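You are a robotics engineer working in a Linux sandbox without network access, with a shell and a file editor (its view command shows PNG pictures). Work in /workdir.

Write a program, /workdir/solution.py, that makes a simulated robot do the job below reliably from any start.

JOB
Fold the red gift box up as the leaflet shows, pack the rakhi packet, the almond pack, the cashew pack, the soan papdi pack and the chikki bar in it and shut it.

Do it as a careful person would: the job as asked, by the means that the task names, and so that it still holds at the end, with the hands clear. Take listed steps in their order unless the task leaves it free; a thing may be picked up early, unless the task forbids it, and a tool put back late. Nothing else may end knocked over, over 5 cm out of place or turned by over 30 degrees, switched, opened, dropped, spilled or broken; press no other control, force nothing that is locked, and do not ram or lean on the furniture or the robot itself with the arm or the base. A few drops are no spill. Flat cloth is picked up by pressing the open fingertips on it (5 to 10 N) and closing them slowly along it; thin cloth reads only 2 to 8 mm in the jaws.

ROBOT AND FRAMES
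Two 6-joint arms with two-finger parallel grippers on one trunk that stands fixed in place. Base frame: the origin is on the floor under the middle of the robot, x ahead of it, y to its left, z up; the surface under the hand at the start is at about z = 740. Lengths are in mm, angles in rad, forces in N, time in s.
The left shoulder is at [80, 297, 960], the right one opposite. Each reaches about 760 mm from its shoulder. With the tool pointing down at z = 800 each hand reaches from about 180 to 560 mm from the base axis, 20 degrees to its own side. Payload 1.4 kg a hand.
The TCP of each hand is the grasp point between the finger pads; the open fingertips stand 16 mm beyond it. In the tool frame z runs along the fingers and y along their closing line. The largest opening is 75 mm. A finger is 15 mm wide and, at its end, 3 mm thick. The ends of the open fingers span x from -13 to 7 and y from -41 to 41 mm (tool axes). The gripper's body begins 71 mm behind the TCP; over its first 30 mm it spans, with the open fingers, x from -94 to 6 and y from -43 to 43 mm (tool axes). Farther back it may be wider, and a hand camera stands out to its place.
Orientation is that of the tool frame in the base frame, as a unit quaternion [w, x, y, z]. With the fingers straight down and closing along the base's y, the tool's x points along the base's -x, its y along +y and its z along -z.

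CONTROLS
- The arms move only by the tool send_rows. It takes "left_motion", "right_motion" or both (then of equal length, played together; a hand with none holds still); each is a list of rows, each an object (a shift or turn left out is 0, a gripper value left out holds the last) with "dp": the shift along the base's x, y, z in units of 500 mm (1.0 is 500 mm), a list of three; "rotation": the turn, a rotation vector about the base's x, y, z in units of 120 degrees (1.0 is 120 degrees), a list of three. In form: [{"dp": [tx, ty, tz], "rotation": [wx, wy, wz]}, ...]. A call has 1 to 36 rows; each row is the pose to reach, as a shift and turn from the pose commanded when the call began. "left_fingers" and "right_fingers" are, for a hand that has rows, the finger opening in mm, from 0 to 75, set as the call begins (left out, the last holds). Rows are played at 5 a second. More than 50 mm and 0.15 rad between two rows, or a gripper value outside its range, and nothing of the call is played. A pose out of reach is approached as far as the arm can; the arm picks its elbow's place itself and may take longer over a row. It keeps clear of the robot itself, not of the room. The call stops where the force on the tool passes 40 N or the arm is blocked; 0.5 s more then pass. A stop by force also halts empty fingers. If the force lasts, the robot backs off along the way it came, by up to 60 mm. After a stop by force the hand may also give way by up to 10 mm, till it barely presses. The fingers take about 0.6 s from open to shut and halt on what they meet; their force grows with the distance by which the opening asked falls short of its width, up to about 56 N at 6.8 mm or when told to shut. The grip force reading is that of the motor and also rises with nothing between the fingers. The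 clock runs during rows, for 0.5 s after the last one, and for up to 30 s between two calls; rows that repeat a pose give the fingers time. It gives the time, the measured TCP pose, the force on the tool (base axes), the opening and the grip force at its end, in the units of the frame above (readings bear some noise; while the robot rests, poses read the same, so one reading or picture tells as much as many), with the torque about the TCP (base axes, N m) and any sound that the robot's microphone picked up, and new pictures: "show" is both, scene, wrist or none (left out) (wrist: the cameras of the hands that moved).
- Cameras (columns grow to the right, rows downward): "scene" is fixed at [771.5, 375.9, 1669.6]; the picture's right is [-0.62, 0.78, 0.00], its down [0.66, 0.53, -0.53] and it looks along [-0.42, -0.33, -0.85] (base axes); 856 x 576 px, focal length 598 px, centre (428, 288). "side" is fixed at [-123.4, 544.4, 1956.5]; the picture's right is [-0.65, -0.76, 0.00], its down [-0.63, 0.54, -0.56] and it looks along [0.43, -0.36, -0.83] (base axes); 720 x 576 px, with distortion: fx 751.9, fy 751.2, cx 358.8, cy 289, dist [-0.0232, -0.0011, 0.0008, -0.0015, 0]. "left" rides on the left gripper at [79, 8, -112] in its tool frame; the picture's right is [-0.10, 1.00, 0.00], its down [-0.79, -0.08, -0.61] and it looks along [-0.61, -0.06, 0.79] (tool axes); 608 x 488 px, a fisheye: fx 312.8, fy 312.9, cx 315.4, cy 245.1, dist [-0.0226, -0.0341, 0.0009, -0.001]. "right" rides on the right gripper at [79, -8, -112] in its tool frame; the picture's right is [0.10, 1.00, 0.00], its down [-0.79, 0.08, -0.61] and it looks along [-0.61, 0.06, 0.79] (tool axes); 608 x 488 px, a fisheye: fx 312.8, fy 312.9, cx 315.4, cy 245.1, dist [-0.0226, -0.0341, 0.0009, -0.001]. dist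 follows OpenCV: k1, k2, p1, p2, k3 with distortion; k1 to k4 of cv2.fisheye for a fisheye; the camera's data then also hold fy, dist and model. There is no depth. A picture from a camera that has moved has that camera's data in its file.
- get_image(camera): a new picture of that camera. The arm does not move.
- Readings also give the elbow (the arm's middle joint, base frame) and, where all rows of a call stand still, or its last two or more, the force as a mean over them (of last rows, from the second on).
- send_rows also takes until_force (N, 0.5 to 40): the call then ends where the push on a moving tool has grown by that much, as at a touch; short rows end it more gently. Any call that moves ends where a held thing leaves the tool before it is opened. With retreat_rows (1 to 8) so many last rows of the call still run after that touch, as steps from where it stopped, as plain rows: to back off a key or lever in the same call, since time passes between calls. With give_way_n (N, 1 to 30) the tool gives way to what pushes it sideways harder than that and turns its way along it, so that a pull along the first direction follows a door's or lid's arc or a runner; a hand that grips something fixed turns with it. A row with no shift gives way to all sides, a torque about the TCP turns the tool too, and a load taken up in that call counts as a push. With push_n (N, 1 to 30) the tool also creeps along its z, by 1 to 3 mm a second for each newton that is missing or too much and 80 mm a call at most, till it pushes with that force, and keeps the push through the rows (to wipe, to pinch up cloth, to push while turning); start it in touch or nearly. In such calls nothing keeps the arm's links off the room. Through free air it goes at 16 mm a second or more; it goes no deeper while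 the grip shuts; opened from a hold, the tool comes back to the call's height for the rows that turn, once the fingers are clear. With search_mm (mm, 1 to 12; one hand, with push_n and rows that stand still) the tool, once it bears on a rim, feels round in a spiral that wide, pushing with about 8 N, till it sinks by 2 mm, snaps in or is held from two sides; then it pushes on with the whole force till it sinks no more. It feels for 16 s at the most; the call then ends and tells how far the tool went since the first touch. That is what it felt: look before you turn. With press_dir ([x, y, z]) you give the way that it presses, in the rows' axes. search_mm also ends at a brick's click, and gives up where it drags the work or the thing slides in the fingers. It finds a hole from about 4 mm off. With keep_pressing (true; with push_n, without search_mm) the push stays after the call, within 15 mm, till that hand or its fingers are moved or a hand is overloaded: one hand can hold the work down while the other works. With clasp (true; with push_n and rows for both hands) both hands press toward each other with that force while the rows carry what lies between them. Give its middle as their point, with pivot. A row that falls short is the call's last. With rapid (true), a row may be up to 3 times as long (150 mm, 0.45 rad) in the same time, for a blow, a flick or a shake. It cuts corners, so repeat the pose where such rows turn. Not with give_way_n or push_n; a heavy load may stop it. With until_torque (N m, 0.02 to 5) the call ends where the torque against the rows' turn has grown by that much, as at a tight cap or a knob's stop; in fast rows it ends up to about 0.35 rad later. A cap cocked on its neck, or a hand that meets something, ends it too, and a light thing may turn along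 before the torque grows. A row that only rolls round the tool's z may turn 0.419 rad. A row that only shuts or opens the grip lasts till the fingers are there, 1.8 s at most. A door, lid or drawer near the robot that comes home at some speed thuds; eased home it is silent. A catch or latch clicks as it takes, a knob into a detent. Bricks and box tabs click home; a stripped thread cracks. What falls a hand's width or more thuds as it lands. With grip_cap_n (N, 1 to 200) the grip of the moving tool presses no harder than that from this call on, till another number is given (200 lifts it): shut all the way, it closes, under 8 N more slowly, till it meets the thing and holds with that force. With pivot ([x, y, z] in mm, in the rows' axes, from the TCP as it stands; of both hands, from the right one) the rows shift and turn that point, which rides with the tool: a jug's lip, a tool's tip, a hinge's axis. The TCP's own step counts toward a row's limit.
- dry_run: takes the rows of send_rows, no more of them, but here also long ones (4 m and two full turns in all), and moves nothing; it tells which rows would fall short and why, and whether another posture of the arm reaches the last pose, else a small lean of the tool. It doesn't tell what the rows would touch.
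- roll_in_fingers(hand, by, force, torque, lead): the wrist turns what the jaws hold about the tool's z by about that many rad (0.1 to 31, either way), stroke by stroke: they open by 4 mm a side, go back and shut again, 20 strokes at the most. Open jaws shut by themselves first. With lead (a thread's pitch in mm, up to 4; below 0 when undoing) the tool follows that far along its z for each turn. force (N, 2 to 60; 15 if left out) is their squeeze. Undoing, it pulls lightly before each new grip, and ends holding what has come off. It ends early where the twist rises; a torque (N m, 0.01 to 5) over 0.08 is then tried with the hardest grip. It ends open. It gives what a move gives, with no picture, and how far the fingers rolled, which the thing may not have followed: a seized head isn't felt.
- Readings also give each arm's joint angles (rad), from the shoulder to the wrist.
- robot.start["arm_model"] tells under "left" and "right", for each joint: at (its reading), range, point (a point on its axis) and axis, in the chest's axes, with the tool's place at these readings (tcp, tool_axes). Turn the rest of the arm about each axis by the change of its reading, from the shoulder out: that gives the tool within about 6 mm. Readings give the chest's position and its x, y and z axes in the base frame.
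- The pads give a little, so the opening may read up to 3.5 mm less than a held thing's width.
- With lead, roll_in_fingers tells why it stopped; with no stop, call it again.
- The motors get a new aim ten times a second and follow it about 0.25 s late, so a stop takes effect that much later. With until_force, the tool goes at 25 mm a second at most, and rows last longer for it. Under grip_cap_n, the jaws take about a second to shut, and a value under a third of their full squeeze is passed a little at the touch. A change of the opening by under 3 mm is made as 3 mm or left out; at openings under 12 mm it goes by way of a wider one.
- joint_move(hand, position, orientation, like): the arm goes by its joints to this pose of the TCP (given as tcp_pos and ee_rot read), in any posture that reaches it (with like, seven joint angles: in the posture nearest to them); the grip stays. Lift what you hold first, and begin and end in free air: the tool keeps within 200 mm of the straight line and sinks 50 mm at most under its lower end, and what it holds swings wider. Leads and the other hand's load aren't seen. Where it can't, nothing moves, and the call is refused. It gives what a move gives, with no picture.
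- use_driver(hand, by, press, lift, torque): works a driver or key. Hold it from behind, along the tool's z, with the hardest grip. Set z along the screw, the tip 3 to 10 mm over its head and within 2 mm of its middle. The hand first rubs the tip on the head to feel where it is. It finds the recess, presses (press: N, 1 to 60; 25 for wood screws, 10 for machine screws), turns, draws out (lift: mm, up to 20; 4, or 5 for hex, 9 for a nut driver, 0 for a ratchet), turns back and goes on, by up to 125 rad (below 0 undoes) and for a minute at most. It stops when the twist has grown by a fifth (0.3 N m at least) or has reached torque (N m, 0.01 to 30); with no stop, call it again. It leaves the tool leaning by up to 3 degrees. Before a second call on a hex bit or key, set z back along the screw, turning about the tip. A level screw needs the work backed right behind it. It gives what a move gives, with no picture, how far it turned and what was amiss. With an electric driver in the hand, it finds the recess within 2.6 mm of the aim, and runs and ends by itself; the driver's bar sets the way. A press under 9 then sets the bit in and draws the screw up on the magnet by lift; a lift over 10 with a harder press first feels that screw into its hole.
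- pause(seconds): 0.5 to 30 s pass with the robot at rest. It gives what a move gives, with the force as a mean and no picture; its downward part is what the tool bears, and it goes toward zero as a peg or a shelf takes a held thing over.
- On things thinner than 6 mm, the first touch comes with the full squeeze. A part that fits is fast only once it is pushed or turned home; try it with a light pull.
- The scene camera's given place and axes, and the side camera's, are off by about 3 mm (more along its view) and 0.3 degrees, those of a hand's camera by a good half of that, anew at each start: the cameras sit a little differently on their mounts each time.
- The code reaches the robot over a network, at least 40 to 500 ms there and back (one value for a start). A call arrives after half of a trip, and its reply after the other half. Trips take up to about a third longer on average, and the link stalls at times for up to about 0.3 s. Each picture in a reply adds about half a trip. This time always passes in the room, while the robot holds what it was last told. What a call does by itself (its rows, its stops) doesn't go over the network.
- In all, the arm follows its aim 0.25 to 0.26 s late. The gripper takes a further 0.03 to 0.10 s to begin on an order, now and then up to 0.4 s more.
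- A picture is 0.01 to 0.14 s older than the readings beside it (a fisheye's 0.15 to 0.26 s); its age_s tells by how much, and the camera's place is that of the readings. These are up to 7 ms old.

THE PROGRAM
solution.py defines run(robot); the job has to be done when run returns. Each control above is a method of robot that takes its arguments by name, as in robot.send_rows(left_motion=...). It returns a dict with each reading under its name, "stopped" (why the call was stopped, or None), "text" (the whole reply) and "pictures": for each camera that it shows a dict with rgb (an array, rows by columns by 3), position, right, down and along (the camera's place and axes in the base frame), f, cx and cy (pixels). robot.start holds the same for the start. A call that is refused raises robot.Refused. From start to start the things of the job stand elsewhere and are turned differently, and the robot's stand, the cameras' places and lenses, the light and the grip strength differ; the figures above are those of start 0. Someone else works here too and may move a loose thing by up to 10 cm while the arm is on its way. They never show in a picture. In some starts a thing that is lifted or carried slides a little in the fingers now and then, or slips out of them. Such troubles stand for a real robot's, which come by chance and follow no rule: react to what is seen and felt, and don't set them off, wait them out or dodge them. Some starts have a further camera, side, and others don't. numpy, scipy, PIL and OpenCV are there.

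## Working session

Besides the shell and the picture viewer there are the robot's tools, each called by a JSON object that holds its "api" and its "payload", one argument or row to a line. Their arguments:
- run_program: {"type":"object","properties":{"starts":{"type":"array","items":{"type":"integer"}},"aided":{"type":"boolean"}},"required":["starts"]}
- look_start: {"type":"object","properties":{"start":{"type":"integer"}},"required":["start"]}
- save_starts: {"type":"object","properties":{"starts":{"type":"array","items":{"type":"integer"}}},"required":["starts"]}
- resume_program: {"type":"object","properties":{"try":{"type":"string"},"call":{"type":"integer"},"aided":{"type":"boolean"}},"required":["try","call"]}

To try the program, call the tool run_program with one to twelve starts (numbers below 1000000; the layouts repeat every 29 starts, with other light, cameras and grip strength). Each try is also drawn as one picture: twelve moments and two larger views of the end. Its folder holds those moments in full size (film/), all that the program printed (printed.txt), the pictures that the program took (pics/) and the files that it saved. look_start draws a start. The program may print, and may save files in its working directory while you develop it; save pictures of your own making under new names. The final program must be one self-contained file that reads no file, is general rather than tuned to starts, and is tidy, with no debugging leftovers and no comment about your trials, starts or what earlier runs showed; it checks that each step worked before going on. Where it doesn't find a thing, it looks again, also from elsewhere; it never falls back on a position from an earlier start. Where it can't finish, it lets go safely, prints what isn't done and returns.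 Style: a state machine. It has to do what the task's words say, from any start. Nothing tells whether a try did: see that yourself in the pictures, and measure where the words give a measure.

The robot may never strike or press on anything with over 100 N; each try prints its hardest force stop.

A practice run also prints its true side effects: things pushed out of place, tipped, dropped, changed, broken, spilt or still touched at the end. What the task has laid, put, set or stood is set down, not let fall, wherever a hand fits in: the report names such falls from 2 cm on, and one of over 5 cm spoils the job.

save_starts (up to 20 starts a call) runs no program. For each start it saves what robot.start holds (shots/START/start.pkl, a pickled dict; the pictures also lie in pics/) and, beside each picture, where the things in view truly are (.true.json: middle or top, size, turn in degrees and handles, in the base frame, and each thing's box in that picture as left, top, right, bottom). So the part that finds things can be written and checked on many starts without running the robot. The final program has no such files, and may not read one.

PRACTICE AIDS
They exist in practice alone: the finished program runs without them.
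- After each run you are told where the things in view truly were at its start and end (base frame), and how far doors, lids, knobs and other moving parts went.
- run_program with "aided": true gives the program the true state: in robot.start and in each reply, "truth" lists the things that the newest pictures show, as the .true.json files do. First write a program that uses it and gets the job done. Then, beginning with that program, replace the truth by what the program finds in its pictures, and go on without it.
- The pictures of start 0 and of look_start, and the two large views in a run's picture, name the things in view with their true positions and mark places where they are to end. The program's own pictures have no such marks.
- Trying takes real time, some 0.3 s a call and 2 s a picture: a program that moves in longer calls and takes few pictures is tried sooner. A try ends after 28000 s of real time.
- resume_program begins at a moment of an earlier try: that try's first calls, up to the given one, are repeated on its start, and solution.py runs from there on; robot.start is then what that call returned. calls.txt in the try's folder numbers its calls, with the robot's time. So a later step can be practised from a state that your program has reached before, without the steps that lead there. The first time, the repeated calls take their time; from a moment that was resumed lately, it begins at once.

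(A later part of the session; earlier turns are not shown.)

```bash
cd /workdir/src && cat f_plan.py g_steps.py
```

```text
from e_arms import *  #DEV
# ---------------------------------------------------------------- planning a step


class Way:
    """Key poses of a hand, the first clear of the work; the tool point that works, a cost and further details."""

    def __init__(self, poses, tip, cost=0.0, **details):
        self.poses, self.tip, self.cost = np.array(poses), tip, cost
        self.__dict__.update(details)


class Step:
    """The ways to do a step, in the frame that is named as its origin.

    touches: what the hand may come near; helper: the other hand's step; force: the push down at the second key pose;
    support: how far from the table's edge that pose must be; swept: boxes that moving card passes through.
    """

    def __init__(self, title, origin, ways, opening, touches=(), helper=None, force=0, support=-np.inf, swept=()):
        self.title, self.origin, self.ways, self.opening, self.touches = title, origin, ways, opening, touches
        self.helper, self.force, self.support, self.swept = helper, force, support, swept
        self.poses, self.tips, self.costs = (np.array([getattr(w, k) for w in ways]) for k in ("poses", "tip", "cost"))


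class Plan:
    """A way, given to an arm."""

    def __init__(self, arm, step, way, score, told):
        self.arm, self.step, self.opening, self.score, self.told = arm, step, step.opening, score, told
        self.__dict__.update(way.__dict__)

    def at(self, poses):
        return self.arm.rig.origin(self.step.origin) @ np.array(poses)

    def hover(self):
        return self.at(self.poses[0])


def lowest_corner(R, across=0.0):
    """The point of a fingertip that is lowest when the tool has these axes."""
    return np.array([0.5 - 5.5 * np.clip(R[2, 0] / 0.15, -1, 1), across, 16])


def upright_axes(headings, tilts):
    return [about(Z, a) @ DOWN @ about(Y, b) for a in rad(headings) for b in rad(tilts)]


def hold_step(spots, force, swept=()):
    """Pressing the card down at one of the spots (x, y, cost)."""
    ways = []
    for R in upright_axes(np.arange(0, 360, 20), [-30, -15, 12, 28]):
        tip = lowest_corner(R)
        ways += [Way(frame([(x, y, CARD + 55), (x, y, CARD)], R, tip), tip, cost) for x, y, cost in spots]
    return Step("hold the card down", "box", ways, 50, force=force, support=35, swept=swept)


class Planner:
    """Finds which hand can do a step, and how, and brings the hands there."""

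    def __init__(self, rig):
        self.rig, self.tracker, self.arms = rig, rig.tracker, rig.arms

    def rank(self, step, arm):
        """The arm's plans that are within its reach and touch nothing else, the best first."""
        origin = self.rig.origin(step.origin)
        poses = origin @ step.poses
        q, margin = self.tracker.joints(arm.hand, poses)
        offset, strain = load_offset(arm.hand, q[:, 1], -Z * step.force, step.tips)
        margin = np.minimum(margin.min(1), np.minimum(q[:, 1] + offset - LOW, HIGH - q[:, 1] - offset).min(1))
        inland = place(poses[:, 1], step.tips)[:, 0] - self.rig.table_edge
        i = np.flatnonzero((margin > 0.02) & (strain < 1.2) & (inland > step.support))
        boxes = self.rig.solids(step.touches) + [(origin @ T, half) for T, half in step.swept]
        room = arm.room(poses[i], step.opening, boxes, tips=not set(step.touches) & set(NAMES)).min(1)
        told = chain(arm.hand, q[i, 1] + offset[i])[0]  # the robot keeps its command clear of itself
        body = arm.room(told, step.opening, [SHELF], table=0)
        score = 4 * np.minimum(margin[i], 0.25) + np.minimum(room, 14) / 14 - step.costs[i] - strain[i]
        score -= 0.08 * norm(q[i, 0] - arm.aim) + np.maximum(14 - body, 0) / 4
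        return [Plan(arm, step, step.ways[i[k]], score[k], told[k]) for k in np.argsort(-score) if room[k] > 2]

    def choose(self, step):
        """The best plan for the step and the helping hand's plan that goes with it; or None."""
        pairs = []
        for arm in self.arms:
            plans = self.rank(step, arm)[:12]
            if not step.helper:
                pairs += [(plan.score, plan, None) for plan in plans[:1]]
                continue
            helps = self.rank(step.helper, arm.other) if plans else []
            scores = np.array([help.score for help in helps])
            poses = np.array([[*help.at(help.poses), help.told] for help in helps])
            found = 0
            for plan in plans if helps else ():
                gap = arm.other.gap_to(poses, step.helper.opening, arm.balls(plan.at(plan.poses), step.opening)).min(1)
                score = plan.score + scores + np.minimum(gap, 40) / 12 - 99 * (gap < 10)
                if gap.max() >= 10:
                    pairs.append((score.max(), plan, helps[score.argmax()]))
                    helps[score.argmax()].gap = gap[score.argmax()]  #DEV
                    found += 1
                if found == 3:
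                    break
        return max(pairs, key=lambda pair: pair[0])[1:] if pairs else None

    def take_up(self, step):
        """Brings the hands over their work, and one that holds the card down onto it; returns their plans."""
        pair = self.choose(step)
        if pair is None:
            raise OutOfReach(step)
        plan, helper = pair
        arm, other = plan.arm, plan.arm.other
        note(step.title, "", plan, helper)  #DEV
        arm.regain()
        other.regain()
        if not helper:
            if arm.gap_to(plan.at(plan.poses), plan.opening, other.balls()).min() < 30:
                other.park()
            arm.travel(plan.hover(), plan.opening)
            return pair
        first, second = helper, plan
        if other.gap_to(helper.hover(), 75, arm.balls()) < arm.gap_to(plan.hover(), 75, other.balls()):
            first, second = plan, helper
        first.arm.travel(first.hover(), first.opening)
        nodes = second.arm.route(second.hover(), 75)
        if nodes is None:
            first.arm.park()
            second.arm.travel(second.hover(), second.opening)
            second, nodes = first, first.arm.route(first.hover(), 75)
        if nodes is None:
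            raise Trouble("the arms are in each other's way")
        second.arm.follow(nodes, rest=0, fingers=second.opening)
        if helper.step.force:
            self.press(helper)
        return pair

    def press(self, plan):
        down, force = plan.at(plan.poses[1]), plan.step.force
        if not plan.arm.glide([shifted(down, Z * 12), down, down], [NO_FORCE, NO_FORCE, -Z * force], plan.tip, 15, rest=0):
            raise Trouble("the pressing hand was stopped")
        if plan.arm.force[2] < force / 2 - 3:
            raise Trouble("the pressing hand does not bear on the card")

    def let_go(self, plan, **how):
        arm = plan.arm
        arm.glide([arm.goal, shifted(arm.goal, Z * 10), shifted(arm.goal, Z * 60)], tip=plan.tip, **{"rest": 0, **how})


class OutOfReach(Trouble):
    def __init__(self, step):
        super().__init__("the hands cannot get there to " + step.title)
        self.step = step


from f_plan import *  #DEV
# ---------------------------------------------------------------- ways to work the card
# A crease's frame has x toward the panel's free edge as it lies flat, y along the crease and z up.

ALONG = {"side": (-58, 0, 58), "wing": (-22, 22), "flap": (-50, 0, 50), "inner": (-18, 18)}
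TILTS = rad([-24, -12, 0, 12, 24])
LID, LID_RAISED = family("back"), rad(75)


def stance(lean, side, tilt=0.0):
    """Tool axes that close across a crease, leaning out over it and tilted along it."""
    z = np.array([-np.sin(lean), 0, -np.cos(lean)])
    y = side * np.array([-np.cos(lean), 0, np.sin(lean)])
    return np.c_[np.cross(y, z), y, z] @ about(Y, tilt)


def radial(a):
    return np.stack([np.cos(a), 0 * a, np.sin(a)], -1)


def some(rows, count):
    return rows[np.linspace(0, len(rows) - 1, count).round().astype(int)]


def holding(hinge):
    """The other hand's step while that crease is bent."""
    if hinge == "front":
        return hold_step([(x, y, 0) for x in (-35, 0, 35) for y in (25, 50)], 20)
    if hinge == "flap":
        return hold_step([(x, y, 0) for x in (-35, 0, 35) for y in (-20, 30, 60)], 14)
    s = np.sign(PANELS[hinge].crease[0, 3])
    rows, force = ((-62, 0, 62), 24) if "side" in hinge else ((120, 165, 215, 270), 18)
    return hold_step([(-s * x, y, abs(x - 20) / 100 + (y == 120) / 2) for x in (-25, 5, 35) for y in rows], force)


def pry_step(name):
    length = PANELS[name].length
    level = np.arcsin(CARD / (length + 10))
    keys = [((6, 0, 45), level), ((6, 0, 0), level), ((-18, 0, 42), -0.7)]
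    ways = []
    for side, tilt, along in product((1, -1), TILTS, ALONG[name.rstrip("+-")]):
        outer = lowest_corner(stance(0, side, tilt), -side * (length + 19) / 2)
        edge = np.array([length, along, -CARD / 2])
        poses = [frame(edge + by, stance(lean, side, tilt), outer) for by, lean in keys]
        ways.append(Way(poses, outer, abs(along) / 300 + 4 * abs(tilt), side=side, tilt=tilt, level=level))
    return Step("pry up the " + name, name, ways, length + 19, family(name), force=20, support=-4)


def sweep(edge, hinge, rest, last, lean):
    """The fingertip's way and push that carry an edge round a crease, from where it rests up to the angle last."""
    first, radius = np.arctan2(edge[2], edge[0]), norm(edge)
    a = np.linspace(first, first + last - rest, int((last - rest) * radius / (5 if radius < 80 else 10)) + 2)
    depth = np.minimum(max(edge[2] + CARD / 2, 4) + 8 * (a - first), 12.5 if radius < 80 else 16)
    points = radius * radial(a) - depth[:, None] * radial(np.maximum(a, np.pi / 2 - lean))
    turning = crease_moment(hinge, a - first + rest, rest) / norm(points)
    grip = np.clip(2 - (a + lean - rad(10)) / rad(35), 0, 1) * (4 if radius < 80 else 2.5)
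    return points, turning[:, None] * radial(a + np.pi / 2) - grip[:, None] * radial(a)


def fold_step(name, hinge, edge, rest, last):
    ways = []
    for lean in rad([10, 1]):
        points = sweep(edge, hinge, rest, last, lean)[0]
        points = np.vstack([points[0] + (8, 0, 50), points[0] + X * 12, some(points, 6)])
        for side, tilt, along in product((1, -1), rad([-30, -15, 0, 15, 30]), ALONG[name.rstrip("+-")]):
            R = stance(lean, side, tilt)
            tip = lowest_corner(R, -side * 37.5)
            ways.append(Way(frame(points + Y * along, R, tip), tip, abs(along) / 200 + abs(tilt) / 2 + (lean < 0.1),
                            R=R, along=along, lean=lean))
    return Step("fold the " + hinge, hinge, ways, 75, family(hinge), holding(hinge))


def ear_sweep(name, angle, headings, lean, tilt):
    """The tool's poses, its working point and its push round an ear's crease, in the box's frame."""
    s, e = np.sign(PANELS[name].crease[:2, 3])
    a = np.linspace(angle - rad(17), rad(160), int((rad(177) - angle) / rad(10)) + 2)
    turns = np.linspace(*headings, len(a))
    points = 44 * np.c_[-np.sin(a), np.cos(a), 0 * a]
    face = np.array([np.cos(turns[0]), np.sin(turns[0]), 0])
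    points[0] += face * max(60 * np.sin(turns[0] - angle) + 13 - points[0] @ face, 0)  # the whole finger clears the ear
    points = (points + (103, 83.3, 11)) * (s, e, 1)
    turns = (s < 0) * np.pi + s * e * turns
    tip = np.array([6, -s * e * 37.5, 16])
    pushes = np.c_[-s * np.cos(a), -e * np.sin(a), 0 * a] * np.clip(0.3 + (a - angle) / 2.5, 0, 1.4)[:, None]
    return frame(points, about(Z, turns) @ stance(lean, s * e, tilt), tip), tip, pushes


def ear_step(name, angle):
    ways = []
    for first, last, tilt, lean in product(rad([-35, -18, 0]), rad([0, 20, 40]), rad([0, 14, 28]), rad([10, 1])):
        poses, tip, _ = ear_sweep(name, angle, (first, last), lean, tilt)
        keys = [shifted(poses[0], Z * 62), *some(poses, 6), shifted(poses[max(len(poses) - 10, 0)], Z * 62)]
        ways.append(Way(keys, tip, abs(first - min(angle, 0)) + abs(last - 0.45) + abs(tilt - 0.2) + (lean < 0.1) / 2,
                        style=((first, last), lean, tilt)))
    spots = [(x, y, 0) for x in (-40, 0, 40) for y in ((40, 115, 170) if "fore" in name else (-40, -110))]
    return Step("fold the ear " + name, "box", ways, 75, [name] + family(PANELS[name].parent), hold_step(spots, 16))


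def pinch_step(name, angle, alongs, height):
    """Closing the fingers on a standing panel, so that it stands at that angle."""
    ways = []
    for side, tilt, along in product((1, -1), TILTS, alongs):
        R = stance(np.pi / 2 - angle, side, tilt)
        tip, point = lowest_corner(R), height * radial(np.array(angle)) + Y * along
        ways.append(Way(frame([point + Z * (68 - height), point], R, tip), tip, abs(tilt) + abs(along) / 200))
    return Step("pinch the " + name, name, ways, 56, [name])


def drag_step(angles, move):
    """Sliding the carton by a standing side; move is its new pose in its present frame."""
    ways, path = [], blend(np.eye(4), move, np.linspace(0, 1, 4), np.zeros(3))
    for name in [name for name in ("side+", "side-") if angles[name] > rad(55)]:
        crease = panel_frames(np.eye(4), angles)["floor"] @ PANELS[name].crease
        for way in pinch_step(name, max(angles[name], rad(84)), (-30, 0, 30), 12).ways:
            hover, pinch = crease @ way.poses
            ways.append(Way([hover, *(path @ pinch), path[-1] @ hover], way.tip, way.cost, name=name))
    return Step("slide the carton", "box", ways, 56, NAMES)


def tuck_sweep(edge):
    """The way and push of the finger's back that take the front strip up and over, in the front crease's frame."""
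    a, b = np.linspace(min(np.arctan2(edge[2], edge[0]), 1.5), np.pi / 2, 8), rad(np.linspace(100, 175, 9))
    radius = min(norm(edge), 110)
    over = Z * WALL + np.linspace(radius - 13 - WALL, 54, 9)[:, None] * radial(b)
    return (np.vstack([radius * radial(a) - 13 * Z, over]),
            np.vstack([1.5 * radial(a + np.pi / 2), np.linspace(2, 3.5, 9)[:, None] * radial(b + np.pi / 2)]))


def tuck_step(edge):
    points, ways = tuck_sweep(edge)[0], []
    keys = np.vstack([points[0] + (18, 0, 45), points[0] + X * 18, some(points, 5), (-30, 0, 13)])
    for side, tilt in product((1, -1), TILTS):
        R = stance(rad(14), side, tilt)
        tip = lowest_corner(R, side * 30)
        ways.append(Way(frame(keys, R, tip), tip, abs(tilt), R=R, side=side, tilt=tilt))
    holder = hold_step([(x, y, 0) for x in (-20, 0, 20) for y in (45, 58)], 18)
    return Step("tuck in the front", "front", ways, 60, family("front") + ["fore+", "fore-"], holder)


def click_step():
    """Pressing on the top of the front wall with the shut fingers."""
    ways = []
    for side, tilt, along in product((1, -1), TILTS, (-25, 0, 25)):
        R = stance(0, side, tilt)
        tip = lowest_corner(R)
        ways.append(Way(frame([(-4, along, WALL + 14), (-4, along, WALL + 2)], R, tip), tip, abs(tilt) + abs(along) / 100))
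    return Step("click the tabs home", "front", ways, 0, family("front") + ["fore+", "fore-"], force=27)


def lid_states(angles, totals):
    """The carton's frames as the lid is pushed up through those angles to the table; the back wall goes first."""
    states, now = [], angles["back"] + angles["lid"]
    for total in totals:
        back = min(angles["back"] + 0.88 * (total - now), rad(89))
        states.append(panel_frames(np.eye(4), {**angles, "back": back, "lid": total - back}))
    return states


def hold_under_lid(states):
    swept = [box for frames in states for box in panel_boxes(frames, LID)]
    return hold_step([(x, y, 0) for x in (-30, 0, 30) for y in (-15, -40)], 14, swept)


def lift_step(angles):
    """Raising the lid by one of its standing wings, which pivots a little between the fingers."""
    totals = np.linspace(angles["back"] + angles["lid"], LID_RAISED, 9)
    states, ways = lid_states(angles, totals), []
    for name, s in (("wing+", 1), ("wing-", -1)):
        creases = np.array([frames["lid"] @ PANELS[name].crease for frames in states])
        for way in pinch_step(name, angles[name], (s * 15,), 22).ways:
            poses = creases @ way.poses[1]
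            slip = about(Y, -0.5 * (totals - totals[0]) * np.sign(poses[0, 0, 1]))
            poses = frame(place(poses, way.tip), poses[:, :3, :3] @ slip, way.tip)
            if poses[0, 1, 0] > 0:  # the fingers' broad side faces away from the flap
                ways.append(Way([creases[0] @ way.poses[0], *poses], way.tip, abs(poses[0, 1, 2] + 0.2)))
    return Step("fold the back wall up", "box", ways, 40, ["lid", "wing+", "wing-"], hold_under_lid(states))


def swing_step(title, angles, last, helper=None):
    """Pushing the lid over from behind with the tips of the shut fingers."""
    now, ways = angles["back"] + angles["lid"], []
    totals = np.linspace(now, last, int((last - now) / rad(8)) + 2)
    states = lid_states(angles, totals)
    lids = np.array([frames["lid"] @ PANELS["back"].crease for frames in states])
    turn = PANELS["back"].crease[:3, :3]
    for lean, side, tilt, along in product(rad([40, 28]), (1, -1), TILTS, (-30, 0, 30)):
        R = turn @ stance(lean, side, tilt)
        tip = lowest_corner(R, side * 3)
        rim = np.maximum(totals, np.pi / 2 - lean + rad(10))
        depth = np.interp(totals, rad([60, 125]), [20, 55])  # sliding down the upright lid keeps the tray on the table
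        points = place(lids, (216, along, -CARD / 2)) - depth[:, None] * radial(rim) @ turn.T
        points[:, 2] = np.maximum(points[:, 2], 6)
        clear = points[0] + Y * 22
        ways.append(Way(frame([clear - 45 * R[:, 2], clear, *points], R, tip), tip,
                        abs(tilt) + abs(along) / 100 + (lean < 0.6) * (now < 0.8),
                        pushes=np.interp(totals, rad([15, 100, 145, 165]), [0, 1.3, 1.8, 4])[:, None] * radial(totals + np.pi / 2) @ turn.T))
    return Step(title, "box", ways, 0, LID, helper or hold_under_lid(states))


def guide_step():
    """Fingers astride the front wall: they hold the carton, and the back of one leads the flap in behind the wall."""
    ways, lean = [], rad(26)
    for side, tilt, along in product((1, -1), TILTS, (-30, 0, 30)):
        R, astride = stance(lean, side, tilt), np.array([-4.8, along, 44])
        tip, out = lowest_corner(R), radial(np.pi / 2 - lean)
        ways.append(Way(frame([astride + 24 * out, astride, astride + 55 * out], R, tip), tip, abs(tilt) + abs(along) / 100))
    return Step("guide the flap", "front", ways, 30, family("front") + ["fore+", "fore-"])
```

```bash
cd /workdir/src && cat h_fold.py i_pack.py x1.py x_dev.py
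```

```text
from g_steps import *  #DEV
# ---------------------------------------------------------------- working the card


class Folder(Planner):
    """The steps that move and bend the carton."""

    def edge(self, name, hinge):
        """The lower corner of a panel's free edge, in the frame of the crease that is to bend."""
        panel = PANELS[name]
        point = place(self.tracker.frames()[name] @ panel.crease, (panel.length, 0, -CARD / 2))
        return local(self.rig.origin(hinge), point) * (1, 0, 1)

    def drag(self, target):
        """Pinches a standing side and slides the carton to a pose."""
        start = self.tracker.box
        plan = self.take_up(drag_step(self.tracker.angles, np.linalg.inv(start) @ target))[0]
        arm, poses = plan.arm, plan.at(plan.poses)
        arm.approach(poses[0], plan.tip)
        arm.glide(plan.at(plan.poses[1]), tip=plan.tip, step=15, rest=0)
        arm.stay(4, fingers=0, cap=20)
        note("pinch", plan.name, arm, plan.tip)  #DEV
        grasp = np.linalg.inv(self.tracker.box) @ arm.pose
        arm.glide(poses[2:-1], tip=plan.tip, step=16, turn=0.07)
        arm.settle()
        note("dragged", "floor", arm)  #DEV
        arm.stay(2, fingers=30)
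        moved = arm.pose @ np.linalg.inv(grasp)
        self.tracker.assume([0, 1, 2], [*moved[:2, 3], np.arctan2(moved[1, 0], moved[0, 0])], [6, 6, 0.07])
        self.tracker.assume_fold(plan.name, self.tracker.angles[plan.name], rad(6))
        log("predicted", self.tracker.x[:2], deg(self.tracker.x[2]))  #DEV
        arm.rise(75, look=True)

    def pry(self, name):
        """Lifts the edge of a flat panel: one finger holds its parent down, the other nips the edge; the hand leans in."""
        plan = self.take_up(pry_step(name))[0]
        arm, outer, length = plan.arm, plan.tip, PANELS[name].length
        middle, inner = outer * (1, 0, 1), outer * (1, -(length + 5) / plan.opening, 1)
        arm.approach(plan.at(shifted(plan.poses[1], Z * 12)), middle)
        arm.glide(plan.at([plan.poses[1]] * 2), [NO_FORCE, -Z * 9], middle, step=6, rest=0)
        note("land", name, arm, outer)  #DEV
        arm.stay(2, fingers=length + 7)
        pivot = np.append(local(self.rig.origin(name), place(arm.pose, inner))[:2], CARD / 2)

        def leaning(leans):
            return plan.at([frame(pivot, stance(plan.level - lean, plan.side, plan.tilt), inner) for lean in leans])

        arm.glide(leaning([0]), -Z * 24, inner * (1, 0.7, 1), rest=0)
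        arm.stay(2, fingers=length - 4, cap=13)
        note("nip", name, arm, outer * (1, arm.opening / plan.opening, 1))  #DEV
        reached = 0.0
        for leans in rad(np.linspace(2.5, 38, 21)).reshape(3, -1):
            if arm.squeeze < 2.5 or arm.opening < length - 2 or not arm.glide(leaning(leans), -Z * 24, inner, rest=0):
                break
            reached = leans[-1] * (1.15 if arm.squeeze > 2.5 else 0.85)
            note(f"lean {deg(reached):.0f}", name, arm, inner)  #DEV
        arm.glide(arm.goal, tip=inner, rest=0, fingers=arm.opening + 6)
        self.tracker.loosen(4)
        for panel, share in (("top", 0.45), ("inner", 0.55)) if name == "inner" else ((name, 1),):
            self.tracker.assume_fold(panel, max(self.tracker.angles[panel], rest_angle(reached * share)), rad(4))
        arm.glide([shifted(arm.goal, Z * 25), plan.at(shifted(plan.poses[0], -X * 15))], look=True)

    def fold(self, name, hinge, last):
        """Hooks a fingerpad under a lifted edge and carries it round, while the other hand holds the carton."""
        plan, holder = self.take_up(fold_step(name, hinge, self.edge(name, hinge), self.tracker.angles[hinge], last))
        arm = plan.arm

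        def poses(points):
            return plan.at(frame(points + Y * plan.along, plan.R, plan.tip))

        arm.approach(plan.at(shifted(plan.poses[1], Z * 14)), plan.tip)
        points, forces = sweep(self.edge(name, hinge), hinge, self.tracker.angles[hinge], last, plan.lean)
        forces = forces @ self.rig.origin(hinge)[:3, :3].T
        on_table = -Z * 2.5 * (points[0, 2] < 2)
        arm.glide(poses(points[0] + [X * 12, X * 4, 0 * X]), [on_table, on_table, forces[0] + on_table], plan.tip,
                  step=6, rest=0)
        note("hook", hinge, arm, plan.tip)  #DEV
        for part in np.array_split(np.arange(len(points)), 2):  #DEV
            arm.glide(poses(points[part]), forces[part], plan.tip, rest=0); note("sweep", hinge, arm, plan.tip)  #DEV
        #FIN arm.glide(poses(points), forces, plan.tip, rest=0)
        if last > rad(150):
            arm.glide(poses(points[-1] - Z * 3), forces[-1] - Z * (0 if "side" in name else 5), plan.tip, rest=0)
            note("more", hinge, arm, plan.tip)  #DEV
        rest = max(rest_angle(last) + rad(5), self.tracker.angles[hinge])
        turned = np.unwrap(np.arctan2(points[:, 2], points[:, 0]))
        back = np.flatnonzero(turned > turned[-1] - (last - rest) - rad(14))[::-2]
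        away = points[back[-1]] * 1.1 + X * 5
        easing = np.minimum(np.linspace(0.8, 0, len(back)), 4 / norm(forces[back]))[:, None] * forces[back]
        arm.glide(poses(np.vstack([points[back], away, away + Z * 35])), [*easing, NO_FORCE, NO_FORCE], plan.tip, rest=0)
        self.tracker.loosen(1)
        self.tracker.assume_fold(hinge, rest, rad(6))
        if "side" in name:
            for ear in family(name)[1:]:
                self.tracker.assume_fold(ear, -rad(33), rad(10))
        self.let_go(holder)
        arm.rise(20, look=True)

    def fold_ear(self, name):
        """Sweeps a finger round an ear's crease, low down so that the side keeps its angle, till the ear stays in."""
        plan, holder = self.take_up(ear_step(name, self.tracker.angles[name]))
        arm = plan.arm
        arm.approach(plan.hover(), plan.tip)
        poses, tip, forces = ear_sweep(name, self.tracker.angles[name], *plan.style)
        poses, forces = plan.at(poses), forces @ self.tracker.box[:3, :3].T
        arm.glide(poses[0], tip=tip, step=15, rest=0)
        note("down", name, arm, None)  #DEV
        for part in np.array_split(np.arange(len(poses)), 2):  #DEV
            arm.glide(poses[part], forces[part], tip, step=14, turn=0.14, rest=0); note("sweep", name, arm, None)  #DEV
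        #FIN arm.glide(poses, forces, tip, step=14, turn=0.14, rest=0)
        back = poses[:-12:-2]
        arm.glide([*back, shifted(back[-1], Z * 65)], tip=tip, rest=0)
        side = PANELS[name].parent
        self.tracker.loosen(1)
        self.tracker.assume_fold(name, rad(87), rad(6))
        self.tracker.assume_fold(side, self.tracker.angles[side] - rad(4), rad(5))
        self.let_go(holder)
        arm.stay(look=True)

    def straighten(self, name, angle):
        """Pinches a standing panel, which leaves it parallel to the fingers."""
        plan = self.take_up(pinch_step(name, angle, (-22, 0, 22), 12))[0]
        arm = plan.arm
        arm.glide(plan.at(plan.poses[1]), tip=plan.tip, step=15, rest=0)
        arm.stay(4, fingers=0, cap=12)
        note("pinch", name, arm, plan.tip)  #DEV
        arm.stay(1, fingers=30)
        self.tracker.loosen(3)
        self.tracker.assume_fold(name, angle - rad(2), rad(4))
        arm.rise(75, look=True)

    def tuck(self):
        """Pushes the raised front strip up, over and down, and closes the fingers on the double wall."""
        plan, holder = self.take_up(tuck_step(self.edge("inner", "front")))
        arm = plan.arm
        arm.approach(plan.at(plan.poses[1]), plan.tip)
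        points, forces = tuck_sweep(self.edge("inner", "front"))
        forces = forces @ self.rig.origin("front")[:3, :3].T
        for part in np.array_split(np.arange(len(points)), 3):  #DEV
            arm.glide(plan.at(frame(points[part], plan.R, plan.tip)), forces[part], plan.tip, step=10, rest=0); note("sweep", "front", arm, plan.tip)  #DEV
        #FIN arm.glide(plan.at(frame(points, plan.R, plan.tip)), forces, plan.tip, step=10, rest=0)

        def move(point, lean, opening, push, **how):
            R = stance(lean, plan.side, plan.tilt)
            tip = lowest_corner(R, plan.side * opening / 2)
            arm.glide(plan.at(frame(point, R, tip)), push * Z, tip, step=5, turn=0.06, **{"rest": 0, **how})
            note("down", "front", arm, tip)  #DEV

        opening = plan.opening
        for down in rad([18, 34, 47, 58, 66]):
            point = np.array([-7, 0, 52.5]) + 48 * radial(np.pi + down)
            move(point, rad(14) * max(1 - down / 0.8, 0), 3 - point[0], -4, fingers=opening, cap=25)
            opening = 3 - point[0]
        arm.stay(3, fingers=0, cap=30)
        note("nip", "front", arm, plan.tip * (1, arm.opening / plan.opening, 1))  #DEV
        self.let_go(holder)
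        holder.arm.glide(shifted(holder.arm.goal, self.tracker.box[:3, 1] * 70 + Z * 20), rest=0)
        for lean in rad([-7, -14, -20]):
            move((1 - arm.opening, 0, 10), lean, arm.opening, -6, fingers=0, rest=1)
            if arm.opening < 10.8:
                break
        move((-8, 0, 10), -rad(3), 9.6, -6, rest=1)
        move((-8, 0, 8), 0, 9.6, -8, fingers=0, cap=8, rest=3)
        move((-8, 0, 6), 0, 9.6, -12, rest=2)
        move((-18, 0, 12), 0, 30, 0, fingers=30, rest=2)
        self.tracker.loosen(4, rad(3))
        for name in ("front", "top", "inner", "fore+", "fore-", "side+", "side-"):
            self.tracker.assume_fold(name, np.pi / 2, rad(4))
        arm.rise(105, look=True)

    def click(self):
        """Presses the tabs home; tells whether they were heard to click."""
        plan = self.take_up(click_step())[0]
        plan.arm.approach(plan.hover(), plan.tip)
        self.press(plan)
        heard = "click" in self.rig.reply["text"]
        note("click", "front", plan.arm, plan.tip)  #DEV
        self.let_go(plan, rest=1, look=True)
        return heard

    def lift_lid(self):
        """Takes the lid by a standing wing and raises it, which bends the back wall up."""
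        plan, holder = self.take_up(lift_step(self.tracker.angles))
        arm = plan.arm
        arm.approach(plan.hover(), plan.tip)
        arm.glide(plan.at(plan.poses[1]), tip=plan.tip, step=15, rest=0)
        arm.stay(4, fingers=0, cap=10)
        note("pinch", "back", arm, plan.tip)  #DEV
        arm.glide(plan.at(plan.poses[2:]), Z * 0.8, plan.tip, step=15, turn=0.08, rest=0)
        note("lifted", "back", arm, plan.tip)  #DEV
        arm.glide(plan.at(plan.poses[:4:-1]), tip=plan.tip, step=20, rest=0)
        arm.stay(2, fingers=40)
        self.tracker.loosen(1.5, rad(2))
        self.tracker.assume_fold("back", rad(15), rad(4))
        arm.glide(arm.goal @ frame(-Z * 60), look=True)
        self.let_go(holder)

    def shut(self):
        """Swings the lid down while a finger of the other hand leads its flap in, and presses it home."""
        plan, guide = self.take_up(swing_step("shut the lid", self.tracker.angles, rad(180), guide_step()))
        arm, turn = plan.arm, self.tracker.box[:3, :3].T
        guide.arm.approach(guide.hover(), guide.tip)
        guide.arm.glide(guide.at(guide.poses[1]), tip=guide.tip, step=10)
        guide.arm.settle()
        guide.arm.stay(fingers=19)
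        note("astride", "front", guide.arm, guide.tip)  #DEV
        arm.glide(plan.at(plan.poses[1]), tip=plan.tip, rest=0)
        poses, pushes = plan.at(plan.poses[2:]), plan.pushes @ turn
        for part in np.split(np.arange(len(poses) - 1), [-12, -10, -8, -6, -4, -3, -2, -1]):  #DEV
            arm.glide(poses[part], pushes[part], plan.tip, step=12, rest=0); note("swing", "back", arm, plan.tip)  #DEV
        #FIN arm.glide(poses[:-1], pushes[:-1], plan.tip, step=12, rest=0)
        note("in", "front", guide.arm, guide.tip)  #DEV
        guide.arm.glide(guide.at(guide.poses[2]), tip=guide.tip, step=12, rest=0, fingers=24)
        note("out", "back", arm, plan.tip)  #DEV
        arm.glide([poses[-1]] * 2, [-Z * 4, -Z * 12], plan.tip, step=6, rest=2)
        note("home", "back", arm, plan.tip)  #DEV
        for name in LID:
            self.tracker.assume_fold(name, np.pi / 2, rad(4))
        self.tracker.loosen(4)
        self.let_go(plan, rest=1, look=True)
        note("free", "back", arm, plan.tip)  #DEV
        arm.rise(80); guide.arm.rise(60)  #DEV
        for _ in range(3): arm.stay(30); self.rig.snap("scene"); note("later", "back", arm, plan.tip)  #DEV


from h_fold import *  #DEV
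# ---------------------------------------------------------------- moving the packs

SIZES = {"rakhi packet": (110, 40, 17), "almond pack": (70, 50, 20), "cashew pack": (70, 50, 20),
         "soan papdi pack": (55, 55, 20), "chikki bar": (90, 40, 17)}
# Where each pack's middle goes in the box's frame, or how far off the middle of the pack that it goes on.
BERTHS = {"rakhi packet": (0, 46, None), "almond pack": (-41, -22, None), "cashew pack": (41, -22, None),
          "soan papdi pack": (3, 2, "almond pack"), "chikki bar": (0, 0, "rakhi packet")}
HOLD = np.array([(-86, -58), (86, 76)])  # the part of the floor where the lid's wings and flap do not come down


class Pack:
    def __init__(self, name, pose):
        self.name, self.size, self.pose, self.held = name, np.array(SIZES[name], float), pose, False

    def turns(self):
        """The turns that leave the pack's shape as it is."""
        return frame(np.zeros(3), about(Z, rad(np.arange(0, 360, 90 if self.size[0] == self.size[1] else 180))))

    def gap(self, poses, boxes):
        """For each pose of the pack, the least gap to the boxes."""
        footprint = np.array(list(product(np.linspace(-0.5, 0.5, 7), np.linspace(-0.5, 0.5, 4), [0]))) * self.size
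        return box_gap(place(poses[..., None, :, :], footprint), 0, boxes)

    def filling(self):
        """Balls that fill the pack, in its own frame."""
        inner = self.size / 2 - 8
        return np.array([(x, y, 0, 11) for x in np.linspace(-inner[0], inner[0], 5) for y in (-inner[1], inner[1])])


def pick_step(pack):
    ways = []
    for turn, tilt in product(pack.turns(), rad([0, -10, 10, -20, 20, -32, 32])):
        R = turn[:3, :3] @ DOWN @ about(Y, tilt)
        tip, grasp = lowest_corner(R), frame(np.zeros(3), R, (-2, 0, 8))
        grasp = shifted(grasp, Z * (3.5 - pack.size[2] / 2 - place(grasp, tip)[2]))
        ways.append(Way([shifted(grasp, Z * 40), grasp], tip, abs(tilt)))
    return Step("pick up the " + pack.name, pack.name, ways, min(pack.size[1] + 24, 75), [pack.name])


def set_step(pack, pick, origin, spots):
    """Setting a pack, held as by that pick, down at one of the spots (pose, cost)."""
    ways = []
    for (spot, cost), turn in product(spots, pack.turns()):
        down = spot @ turn @ pick.poses[1]
        rise = 72 - spot[2, 3] + pack.size[2] / 2 if origin == "box" else 35
        ways.append(Way([shifted(down, Z * rise), down], pick.tip, cost, spot=spot @ turn))
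    return Step("set down the " + pack.name, origin, ways, pack.size[1] + 9, [pack.name])


class Packer(Planner):
    """The steps that move a pack."""

    def others(self, pack):
        return [(other.pose, other.size / 2) for other in self.rig.packs.values() if other is not pack]

    def berths(self, pack):
        """Free spots (pose, cost) for the pack in the box."""
        x, y, under = BERTHS[pack.name]
        middle = np.array([x, y, CARD + pack.size[2] / 2])
        if under:
            middle += local(self.tracker.box, self.rig.packs[under].pose[:3, 3]) * (1, 1, 0) + Z * SIZES[under][2]
        offsets = np.array(list(product(range(-9, 10, 3), range(-9, 10, 3), [0])))
        spots = frame(middle + offsets)
        beyond = np.maximum(HOLD[0] - spots[:, :2, 3], spots[:, :2, 3] - HOLD[1]) + pack.size[:2] / 2
        gap = pack.gap(self.tracker.box @ spots, self.others(pack))
        costs = norm(offsets) / 25 + np.maximum(beyond + 3, 0).sum(1) / 6 + np.maximum(9 - gap, 0) / 5
        return [(spots[i], costs[i]) for i in np.argsort(costs)[:25] if gap[i] > 2]

    def stands(self, pack, keep_out):
        """Free spots (pose, cost) for the pack on the table, on its own side of the carton and within easy reach."""
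        side, edge = np.sign(pack.pose[1, 3] - self.tracker.box[1, 3]), self.rig.table_edge
        grid = np.array(list(product(range(290, 600, 20), range(280, 580, 20), rad([0, 45, 90, 135]))))
        spots = frame(np.c_[grid[:, :2] * (1, side), np.full(len(grid), TABLE + pack.size[2] / 2)], about(Z, grid[:, 2]))
        beyond_edge = frame([edge - 500, 0, TABLE]), np.array([500, 2000, 100])
        gap = pack.gap(spots, self.others(pack) + self.rig.furniture)
        free = (gap > 14) & (pack.gap(spots, keep_out) > 2) & (pack.gap(spots, [beyond_edge]) > 15)
        costs = norm(spots[:, :3, 3] - pack.pose[:3, 3]) / 400 + norm(grid[:, :2] - (400, 380)) / 300
        costs += np.maximum(36 - gap, 0) / 15 + np.sin(grid[:, 2]) / 4
        return [(spots[i], costs[i]) for i in np.argsort(costs) if free[i]][:60]

    def choose_carry(self, pack, origin, spots):
        """The best plans of one arm for picking the pack up and setting it down; or None."""
        pairs = [(pick, plan) for arm in self.arms for pick in self.rank(pick_step(pack), arm)[:10] if spots
                 for plan in self.rank(set_step(pack, pick, origin, spots), arm)[:1]]
        return max(pairs, key=lambda pair: pair[0].score + pair[1].score, default=None)

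    def carry(self, pack, pick, plan):
        arm = pick.arm
        note(pick.step.title, "", pick); note(plan.step.title, "", plan)  #DEV
        arm.travel(pick.hover(), pick.opening)
        arm.approach(pick.hover(), pick.tip)
        arm.glide(pick.at(pick.poses[1]), tip=pick.tip, step=12, rest=0)
        arm.stay(5, fingers=0, cap=15)
        note("grip", pack.name, arm, pick.tip)  #DEV
        if abs(arm.opening - pack.size[1]) > 7:
            raise Trouble(f"the {pack.name} is not in the fingers")
        filling = pack.filling()
        pack.held, arm.burden = True, np.c_[local(pick.poses[1], filling[:, :3]), filling[:, 3]]
        arm.rise(45)
        arm.travel(plan.hover())
        arm.approach(plan.hover(), plan.tip)
        down = plan.at(plan.poses[1])
        arm.glide(shifted(down, Z * 22), tip=plan.tip, step=14)
        arm.settle(1.5)
        arm.glide([down, down], [NO_FORCE, -Z * 2], plan.tip, step=8)
        note("down", "box", arm, plan.tip)  #DEV
        arm.stay(2, fingers=plan.opening)
        pack.held, arm.burden, pack.pose = False, np.zeros((0, 4)), plan.at(plan.spot)
        arm.glide(shifted(plan.hover(), Z * 10), tip=plan.tip, step=18, look=True)


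def steps(rig,f):
    t=rig.tracker
    def lifted(name,hinge=None):
        for i in range(2):
            if f.edge(name,hinge or name)[2]>4.5: return
            f.pry(name)
    def home(y=20):
        for i in range(2):
            target=frame([400,y,TABLE],about(Z,np.pi)); d,a=apart(t.box,target)
            if d<10 and a<rad(2.5): break
            f.drag(target); rig.snap('scene')
    def panel(n,last):
        lifted(n); need(rig,n,6); f.fold(n,n,rad(last)); rig.snap('scene'); need(rig,n,60)
    def ear(n): f.fold_ear(n); need(rig,n,60)
    def front(): f.fold('inner','front',rad(80)); rig.snap('scene'); need(rig,'front',20)
    def tuck(): f.tuck(); rig.snap('scene'); need(rig,'inner',70)
    def pack(n):
        for i in range(3):
            try: return pack1(n)
            except Trouble as e:
                log('RETRY',e); rig.packs[n].held=False
                for a in rig.arms: a.burden=np.zeros((0,4)); a.regain()
                rig.snap('scene','side')
    def pack1(n):
        p=Packer(rig); pair=p.choose_carry(rig.packs[n],'box',p.berths(rig.packs[n]))
        if not pair:
            p.carry(rig.packs[n],*p.choose_carry(rig.packs[n],'room',p.stands(rig.packs[n],[(T,h+(30,30,200)) for T,h in panel_boxes(t.frames(),['floor','back','lid'])])))
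            pair=p.choose_carry(rig.packs[n],'box',p.berths(rig.packs[n]))
        if not pair: raise Trouble('no carry '+n)
        p.carry(rig.packs[n],*pair); log('PLACED',n,local(t.box,rig.packs[n].pose[:3,3]),pair[1].spot[:3,3],deg(rotvec(t.box[:3,:3].T@rig.packs[n].pose[:3,:3])))
    def lift(): f.lift_lid(); rig.snap('scene'); need(rig,'back',8)
    def rais(): f.raise_lid(rad(125)); rig.snap('scene'); need(rig,'back',25)
    def shut(): f.shut(); rig.snap('scene','side')
    return [('home',home),('pried',lambda:lifted('inner','front'))]+[(n,lambda n=n:panel(n,163)) for n in('side-','side+')]+[(n,lambda n=n:ear(n)) for n in('fore-','aft-','fore+','aft+')]+[('up'+n,lambda n=n:f.straighten(n,rad(91))) for n in('side-','side+')]+[('front',front),('tuck',tuck),('home2',lambda:home(90))]+[(n,lambda n=n:panel(n,171)) for n in('wing-','wing+')]+[('click',f.click),('flap',lambda:panel('flap',142)),('lift',lift)]+[(n.split()[0],lambda n=n:pack(n)) for n in SIZES]+[('shut',shut)]
def run(robot):
    rig=begin(robot,FROM and f'/workdir/runs/{FROM[0]}/ck_{FROM[1]}.pkl'); f=Folder(rig); rig.table_edge=235; rig.furniture.append((frame([500,-430-200,1000]),np.array([600,200,600])))
    S=steps(rig,f); names=[n for n,_ in S]
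    try:
        for n,s in S[names.index(FROM[1])+1 if FROM else 0:names.index(UNTIL)+1]: s(); checkpoint(rig,n)
    except Trouble as e: log('TROUBLE',e); print(e)
import pickle,time
np.set_printoptions(precision=1,suppress=True,linewidth=220,legacy='1.25')
AID=True; RIG=None; N=[0]
TN={'front':'front wall','top':'wall top','inner':'inner wall','back':'back wall','lid':'lid','flap':'lid flap'}
for s_,w_ in(('+','right'),('-','left')): TN.update({'side'+s_:w_+' side','fore'+s_:w_+' front ear','aft'+s_:w_+' back ear','wing'+s_:w_+' lid wing'})
def log(*a): print(N[0],*a,file=open('out.txt','a'))
def truth(r): return {x['name'].replace('red gift box ',''):x for x in (r['truth']['things'] if isinstance(r['truth'],dict) else r['truth'])} if 'truth' in r else {}
def tang(r): t=truth(r); return {k:t[v]['now'] for k,v in TN.items() if v in t and 'now' in t[v]}
def astr(A): return ' '.join(f'{k}={v:.0f}' for k,v in A.items() if abs(v)>1.5)
def record(rig,order,r):
    N[0]+=1
    d={k:v for k,v in rig.reply.items() if k not in('pictures','arm_model')}
    d['pictures']={c:{**p,'rgb':cv2.imencode('.png',p['rgb'])[1]} for c,p in (r.get('pictures') or {}).items()}
    d['n']=N[0]; d['tag']=''; d['kw']={k:v for k,v in order.items() if 'motion' not in k}
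    if d['pictures']: d['state']=(rig.tracker.x.copy(),rig.tracker.cov.copy(),dict(rig.tracker.seen_at)); d['packs']={k:(p.pose,p.size) for k,p in rig.packs.items()}
    with open('log.pkl','ab') as f: pickle.dump(d,f)
    for l in r.get('text','').split('\n'):
        if any(w in l.lower() for w in('click','thud','sound','crack','left the','slid')): log('HEARD',l[:150])
def seen(rig,view):
    A=tang(rig.reply); t=rig.tracker; b=truth(rig.reply).get('red gift box')
    bad=' '.join(f'{k}={deg(t.angles[k]):.0f}/{v:.0f}' for k,v in A.items() if abs(deg(t.angles[k])-v)>2.5)
    log('see',view.name,round(rig.share[view.name],2),len(view.fit[0]) if hasattr(view,'fit') else 0,b and (t.x[:2]-b['centre'][:2]),b and round(deg(wrap(t.x[2]-rad(b['yaw']))),1),bad)
    if AID:
        for k,v in truth(rig.reply).items():
            if k in rig.packs and not rig.packs[k].held: rig.packs[k].pose=tpose(v)
        for k,v in A.items():
            if abs(deg(t.angles[k])-v)>2.5: t.assume_fold(k,rad(v),rad(1))
def note(tag,name,a,b=None):
    r=RIG.reply
    if isinstance(a,Plan):
        f=lambda p:f"{p.arm.hand} score {p.score:.2f} at {local(RIG.tracker.box,p.at(p.poses[1])[:3,3]).round()} z {p.at(p.poses[1])[:3,2].round(2).tolist()} x {p.at(p.poses[1])[:3,0].round(1).tolist()}"
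        log(f"t={r['time_s']:.0f}",tag.upper(),name,f(a),'' if b is None else f'| {f(b)} gap {b.gap:.0f}')
    else:
        H=RIG.origin(name) if b is not None else RIG.tracker.box; b=TIP if b is None else b
        bx=truth(r).get('red gift box',{})
        log(' ',tag,local(H,place(a.pose,b)),'aim',local(H,place(a.goal,b)),'w',a.opening,'g',a.squeeze,'F',(H[:3,:3].T@a.force).round(),astr({k:v for k,v in tang(r).items() if name in NAMES and k in family(name)+lineage(name) or name=='front' and k[:4] in('side','fore')}),bx.get('centre',''),bx.get('yaw'))
def tpose(t): return frame(t['centre'],about(Z,rad(t['yaw'])))
def checkpoint(rig,name):
    t=rig.tracker; log('CHECKPOINT',name,astr({k:deg(v) for k,v in t.angles.items()}),'| truth',astr(tang(rig.reply)))
    pickle.dump((t.x,t.cov,t.seen_at,N[0],[(a.sent,a.aim,a.wish,a.push,a.tip,a.lag,a.trim) for a in rig.arms]),open(f'ck_{name}.pkl','wb'))
def need(rig,name,lo,hi=400):
    v=tang(rig.reply).get(name,deg(rig.tracker.angles[name]))
    if not lo<=v<=hi: raise Trouble(f'dev guard {name}={v}')
def begin(robot,ck=None):
    global RIG
    RIG=rig=Rig(robot); T=truth(robot.start); t=rig.tracker
    rig.packs={k:Pack(k,tpose(v)) for k,v in T.items() if k in SIZES}
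    if ck:
        t.x,t.cov,t.seen_at,N[0],A=pickle.load(open(ck,'rb'))
        for a,s in zip(rig.arms,A): a.sent,a.aim,a.wish,a.push,a.tip,a.lag,a.trim=s
    else:
        b=T['red gift box']; rig.table_edge=b['centre'][0]-150; t.assume([0,1,2],[*b['centre'][:2],rad(b['yaw'])],[2,2,.01])
        for c in('scene','side','left','right'):
            if c in robot.start['pictures']: rig.see(rig.view(c,robot.start['pictures'][c]))
    return rig
```

```bash
cd /workdir/src && cat dv.py mock.py *.sh; ls ../shots | head -60 | tr '\n' ' '; ls ../runs | tr '\n' ' '
```

```text
# offline helpers
import sys,glob,pickle,time; sys.path.insert(0,'/workdir/src')
from d_track import *
from PIL import Image
np.set_printoptions(precision=1,suppress=True,linewidth=220)
def rundir(n):
    if '_' in str(n): a,b=n.split('_'); return f'/workdir/runs/{int(a):03d}_start{b}'
    return sorted(glob.glob(f'/workdir/runs/{int(n):03d}_*'))[0] if n is not None else sorted(glob.glob('/workdir/runs/*'))[-1]
def load(n=None):
    L=[]
    with open(rundir(n)+'/log.pkl','rb') as f:
        while True:
            try: L.append(pickle.load(f))
            except EOFError: return L
def pic(d,c):
    p=dict(d['pictures'][c])
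    if p['rgb'].ndim<3: p['rgb']=cv2.imdecode(p['rgb'],1)
    return p
def sheet(ims,cols=3,scale=1,path='/tmp/a.png',gain=1):
    h=max(i.shape[0] for i in ims); w=max(i.shape[1] for i in ims)
    ims=[np.pad(i,((0,h-i.shape[0]),(0,w-i.shape[1]),(0,0))) for i in ims]; ims+=[ims[0]*0]*(-len(ims)%cols)
    g=np.vstack([np.hstack(ims[i:i+cols]) for i in range(0,len(ims),cols)])
    g=np.clip(g*float(gain),0,255).astype('u1')
    Image.fromarray(cv2.resize(g,None,fx=scale,fy=scale,interpolation=cv2.INTER_AREA)).save(path)
def label(im,t): im=np.ascontiguousarray(im); cv2.putText(im,str(t),(5,22),0,.7,(255,255,0),2); return im
TN={'front':'front wall','top':'wall top','inner':'inner wall','back':'back wall','lid':'lid','flap':'lid flap'}
for s,w in(('+','right'),('-','left')): TN.update({'side'+s:w+' side','fore'+s:w+' front ear','aft'+s:w+' back ear','wing'+s:w+' lid wing'})
def truth(r): return {x['name'].replace('red gift box ',''):x for x in (r['truth']['things'] if isinstance(r['truth'],dict) else r['truth'])}
def tang(r): t=truth(r); return {k:t[v]['now'] for k,v in TN.items() if v in t and 'now' in t[v]}
def overlay(view,tr=None,scale=1):
    im=cv2.resize(view.rgb,None,fx=scale,fy=scale,interpolation=cv2.INTER_CUBIC)
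    if hasattr(view,'fit'):
        panel,px,n,off,found=view.fit
        for p,m,o,f in zip(px,n,off,found): cv2.circle(im,tuple(np.round((p*scale-.5)*16).astype(int)),20,(0,255,0) if f and abs(o)<1.5 else (255,255,0) if f else (0,120,255),-1,cv2.LINE_AA,4)
    return im
import json
def shot(n):
    s=pickle.load(open(f'/workdir/shots/{n}/start.pkl','rb')); T={}
    for f in glob.glob(f'/workdir/shots/{n}/pics/*.true.json'): T.update({t['name']:t for t in json.load(open(f))['things']})
    return s,T
def ortho(view,x0=100,x1=900,y0=-750,y1=650,res=2,z=740):
    X_,Y_=np.meshgrid(np.arange(x1,x0,-res),np.arange(y1,y0,-res),indexing='ij'); px=view.project(np.stack([X_,Y_,0*X_+z],-1).astype(float))
    return (view.sample(px)*view.shows(px,1)[...,None]).astype('u1')
# kinematic dry run of solution.py: python3 mock.py start
import sys,os,pickle,numpy as np,time,importlib.util
from scipy.spatial.transform import Rotation as Rot
sp=importlib.util.spec_from_file_location('sol','/workdir/solution.py'); S=importlib.util.module_from_spec(sp); sp.loader.exec_module(S)
import json,glob
class Mock:
    class Refused(Exception): pass
    def __init__(s,n):
        s.start=pickle.load(open(f'/workdir/shots/{n}/start.pkl','rb')); s.start['truth']=json.load(open(glob.glob(f'/workdir/shots/{n}/pics/*scene*.true.json')[0]))['things']
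        if getattr(S,'FROM',None):
            run,ck=S.FROM; n_=pickle.load(open(f'/workdir/runs/{run}/ck_{ck}.pkl','rb'))[3]; f=open(f'/workdir/runs/{run}/log.pkl','rb')
            while (d:=pickle.load(f))['n']!=n_: pass
            s.start={**d,'pictures':{'scene':0}}
        s.r={k:v for k,v in s.start.items() if k!='pictures'}; s.T={h:S.read_pose(h,s.r) for h in S.HANDS}; s.r['truth']=[t for t in s.r['truth'] if 'now' not in t]; s.r['truth']=[]
    def get_image(s,camera): return {'text':''}
    def send_rows(s,**k):
        for h in S.HANDS:
            if h+'_motion' not in k: continue
            rows=k[h+'_motion']; assert 1<=len(rows)<=36; T0=P=s.T[h]
            for r in rows:
                T=S.frame(T0[:3,3]+np.array(r['dp'])*500,S.spin(np.array(r['rotation'])*S.rad(120))@T0[:3,:3]); d,a=S.apart(P,T); assert d<=50 and a<=.15,(d,a); P=T
            s.T[h]=T; arm=S.RIG.arms[S.HANDS.index(h)]; T=S.chain(h,arm.aim)[0]
            s.r[h+'_tcp_pos']=T[:3,3].tolist(); s.r[h+'_ee_rot']=np.roll(Rot.from_matrix(T[:3,:3]).as_quat(),1).tolist(); s.r[h+'_contact_force']=list(-arm.push)
            if h+'_fingers' in k: s.r[h+'_gripper_width']=k[h+'_fingers']+(9 if k.get('grip_cap_n',200)<100 else 0); s.r[h+'_finger_force']=9
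            if k.get(h+'_fingers')==0:
                for p in S.RIG.packs.values():
                    if S.norm(p.pose[:3,3]-arm.goal[:3,3])<25: s.r[h+'_gripper_width']=p.size[1]
            s.r['time_s']+=len(rows)*.2+.7
        return {**s.r,'stopped':None,'text':''}
if __name__=='__main__':
    os.makedirs('/tmp/m',exist_ok=True); os.chdir('/tmp/m'); os.system('rm -f *'); t=time.time(); S.run(Mock(int(sys.argv[1]))); print('cpu',time.time()-t)
#!/bin/bash
# ./b.sh UNTIL [run ck]
cd /workdir/src; if [ -n "$2" ]; then echo "FROM=('$2','$3')"; grep "CHECKPOINT $3 " ../runs/$2/out.txt | cut -c1-30 >&2; else echo "FROM=None"; fi > /tmp/cfg.py; echo "UNTIL='$1'" >> /tmp/cfg.py; ./build.sh /tmp/cfg.py ${X:-x1.py}
#!/bin/bash
# dev build: ./build.sh x1.py
cd /workdir/src; cat [a-k]_*.py x_dev.py "$@" | grep -v '^from [a-z]_[a-z]* import' > /workdir/solution.py; python3 -m py_compile /workdir/solution.py && date
#!/bin/bash
cd /workdir/src; python3 mock.py ${1:-12}; grep -v -e '   settle' -e '^[0-9]*   ' -e ' see ' -e CHECKP /tmp/m/out.txt | cut -c1-220 | tail -${2:-30}
#!/bin/bash
d=$(ls -d /workdir/runs/* | grep "${1:-.}" | tail -1); echo $d; date; grep -v '   settle' $d/out.txt | cut -c1-${W:-200}
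0 1 10 11 12 13 14 15 16 17 18 19 2 20 21 22 23 24 25 26 27 28 29 3 30 31 32 33 34 35 36 37 38 39 4 40 41 42 43 44 45 46 47 48 5 6 7 8 9 003_start0 004_start12 005_start12 006_start12 007_start12 008_start12 009_start12 010_start12 011_start12 012_start12 013_start12 014_start12 015_start12 016_start12 017_start12 017_start5 018_start12 019_start12 020_start12 021_start12 022_start12 022_start6 023_start12 024_start12 025_start12 026_start12 026_start6 027_start12 028_start12 029_start12 030_start12 031_start12 032_start12 033_start12 034_start12 035_start12 036_start12 037_start12 038_start12 
```

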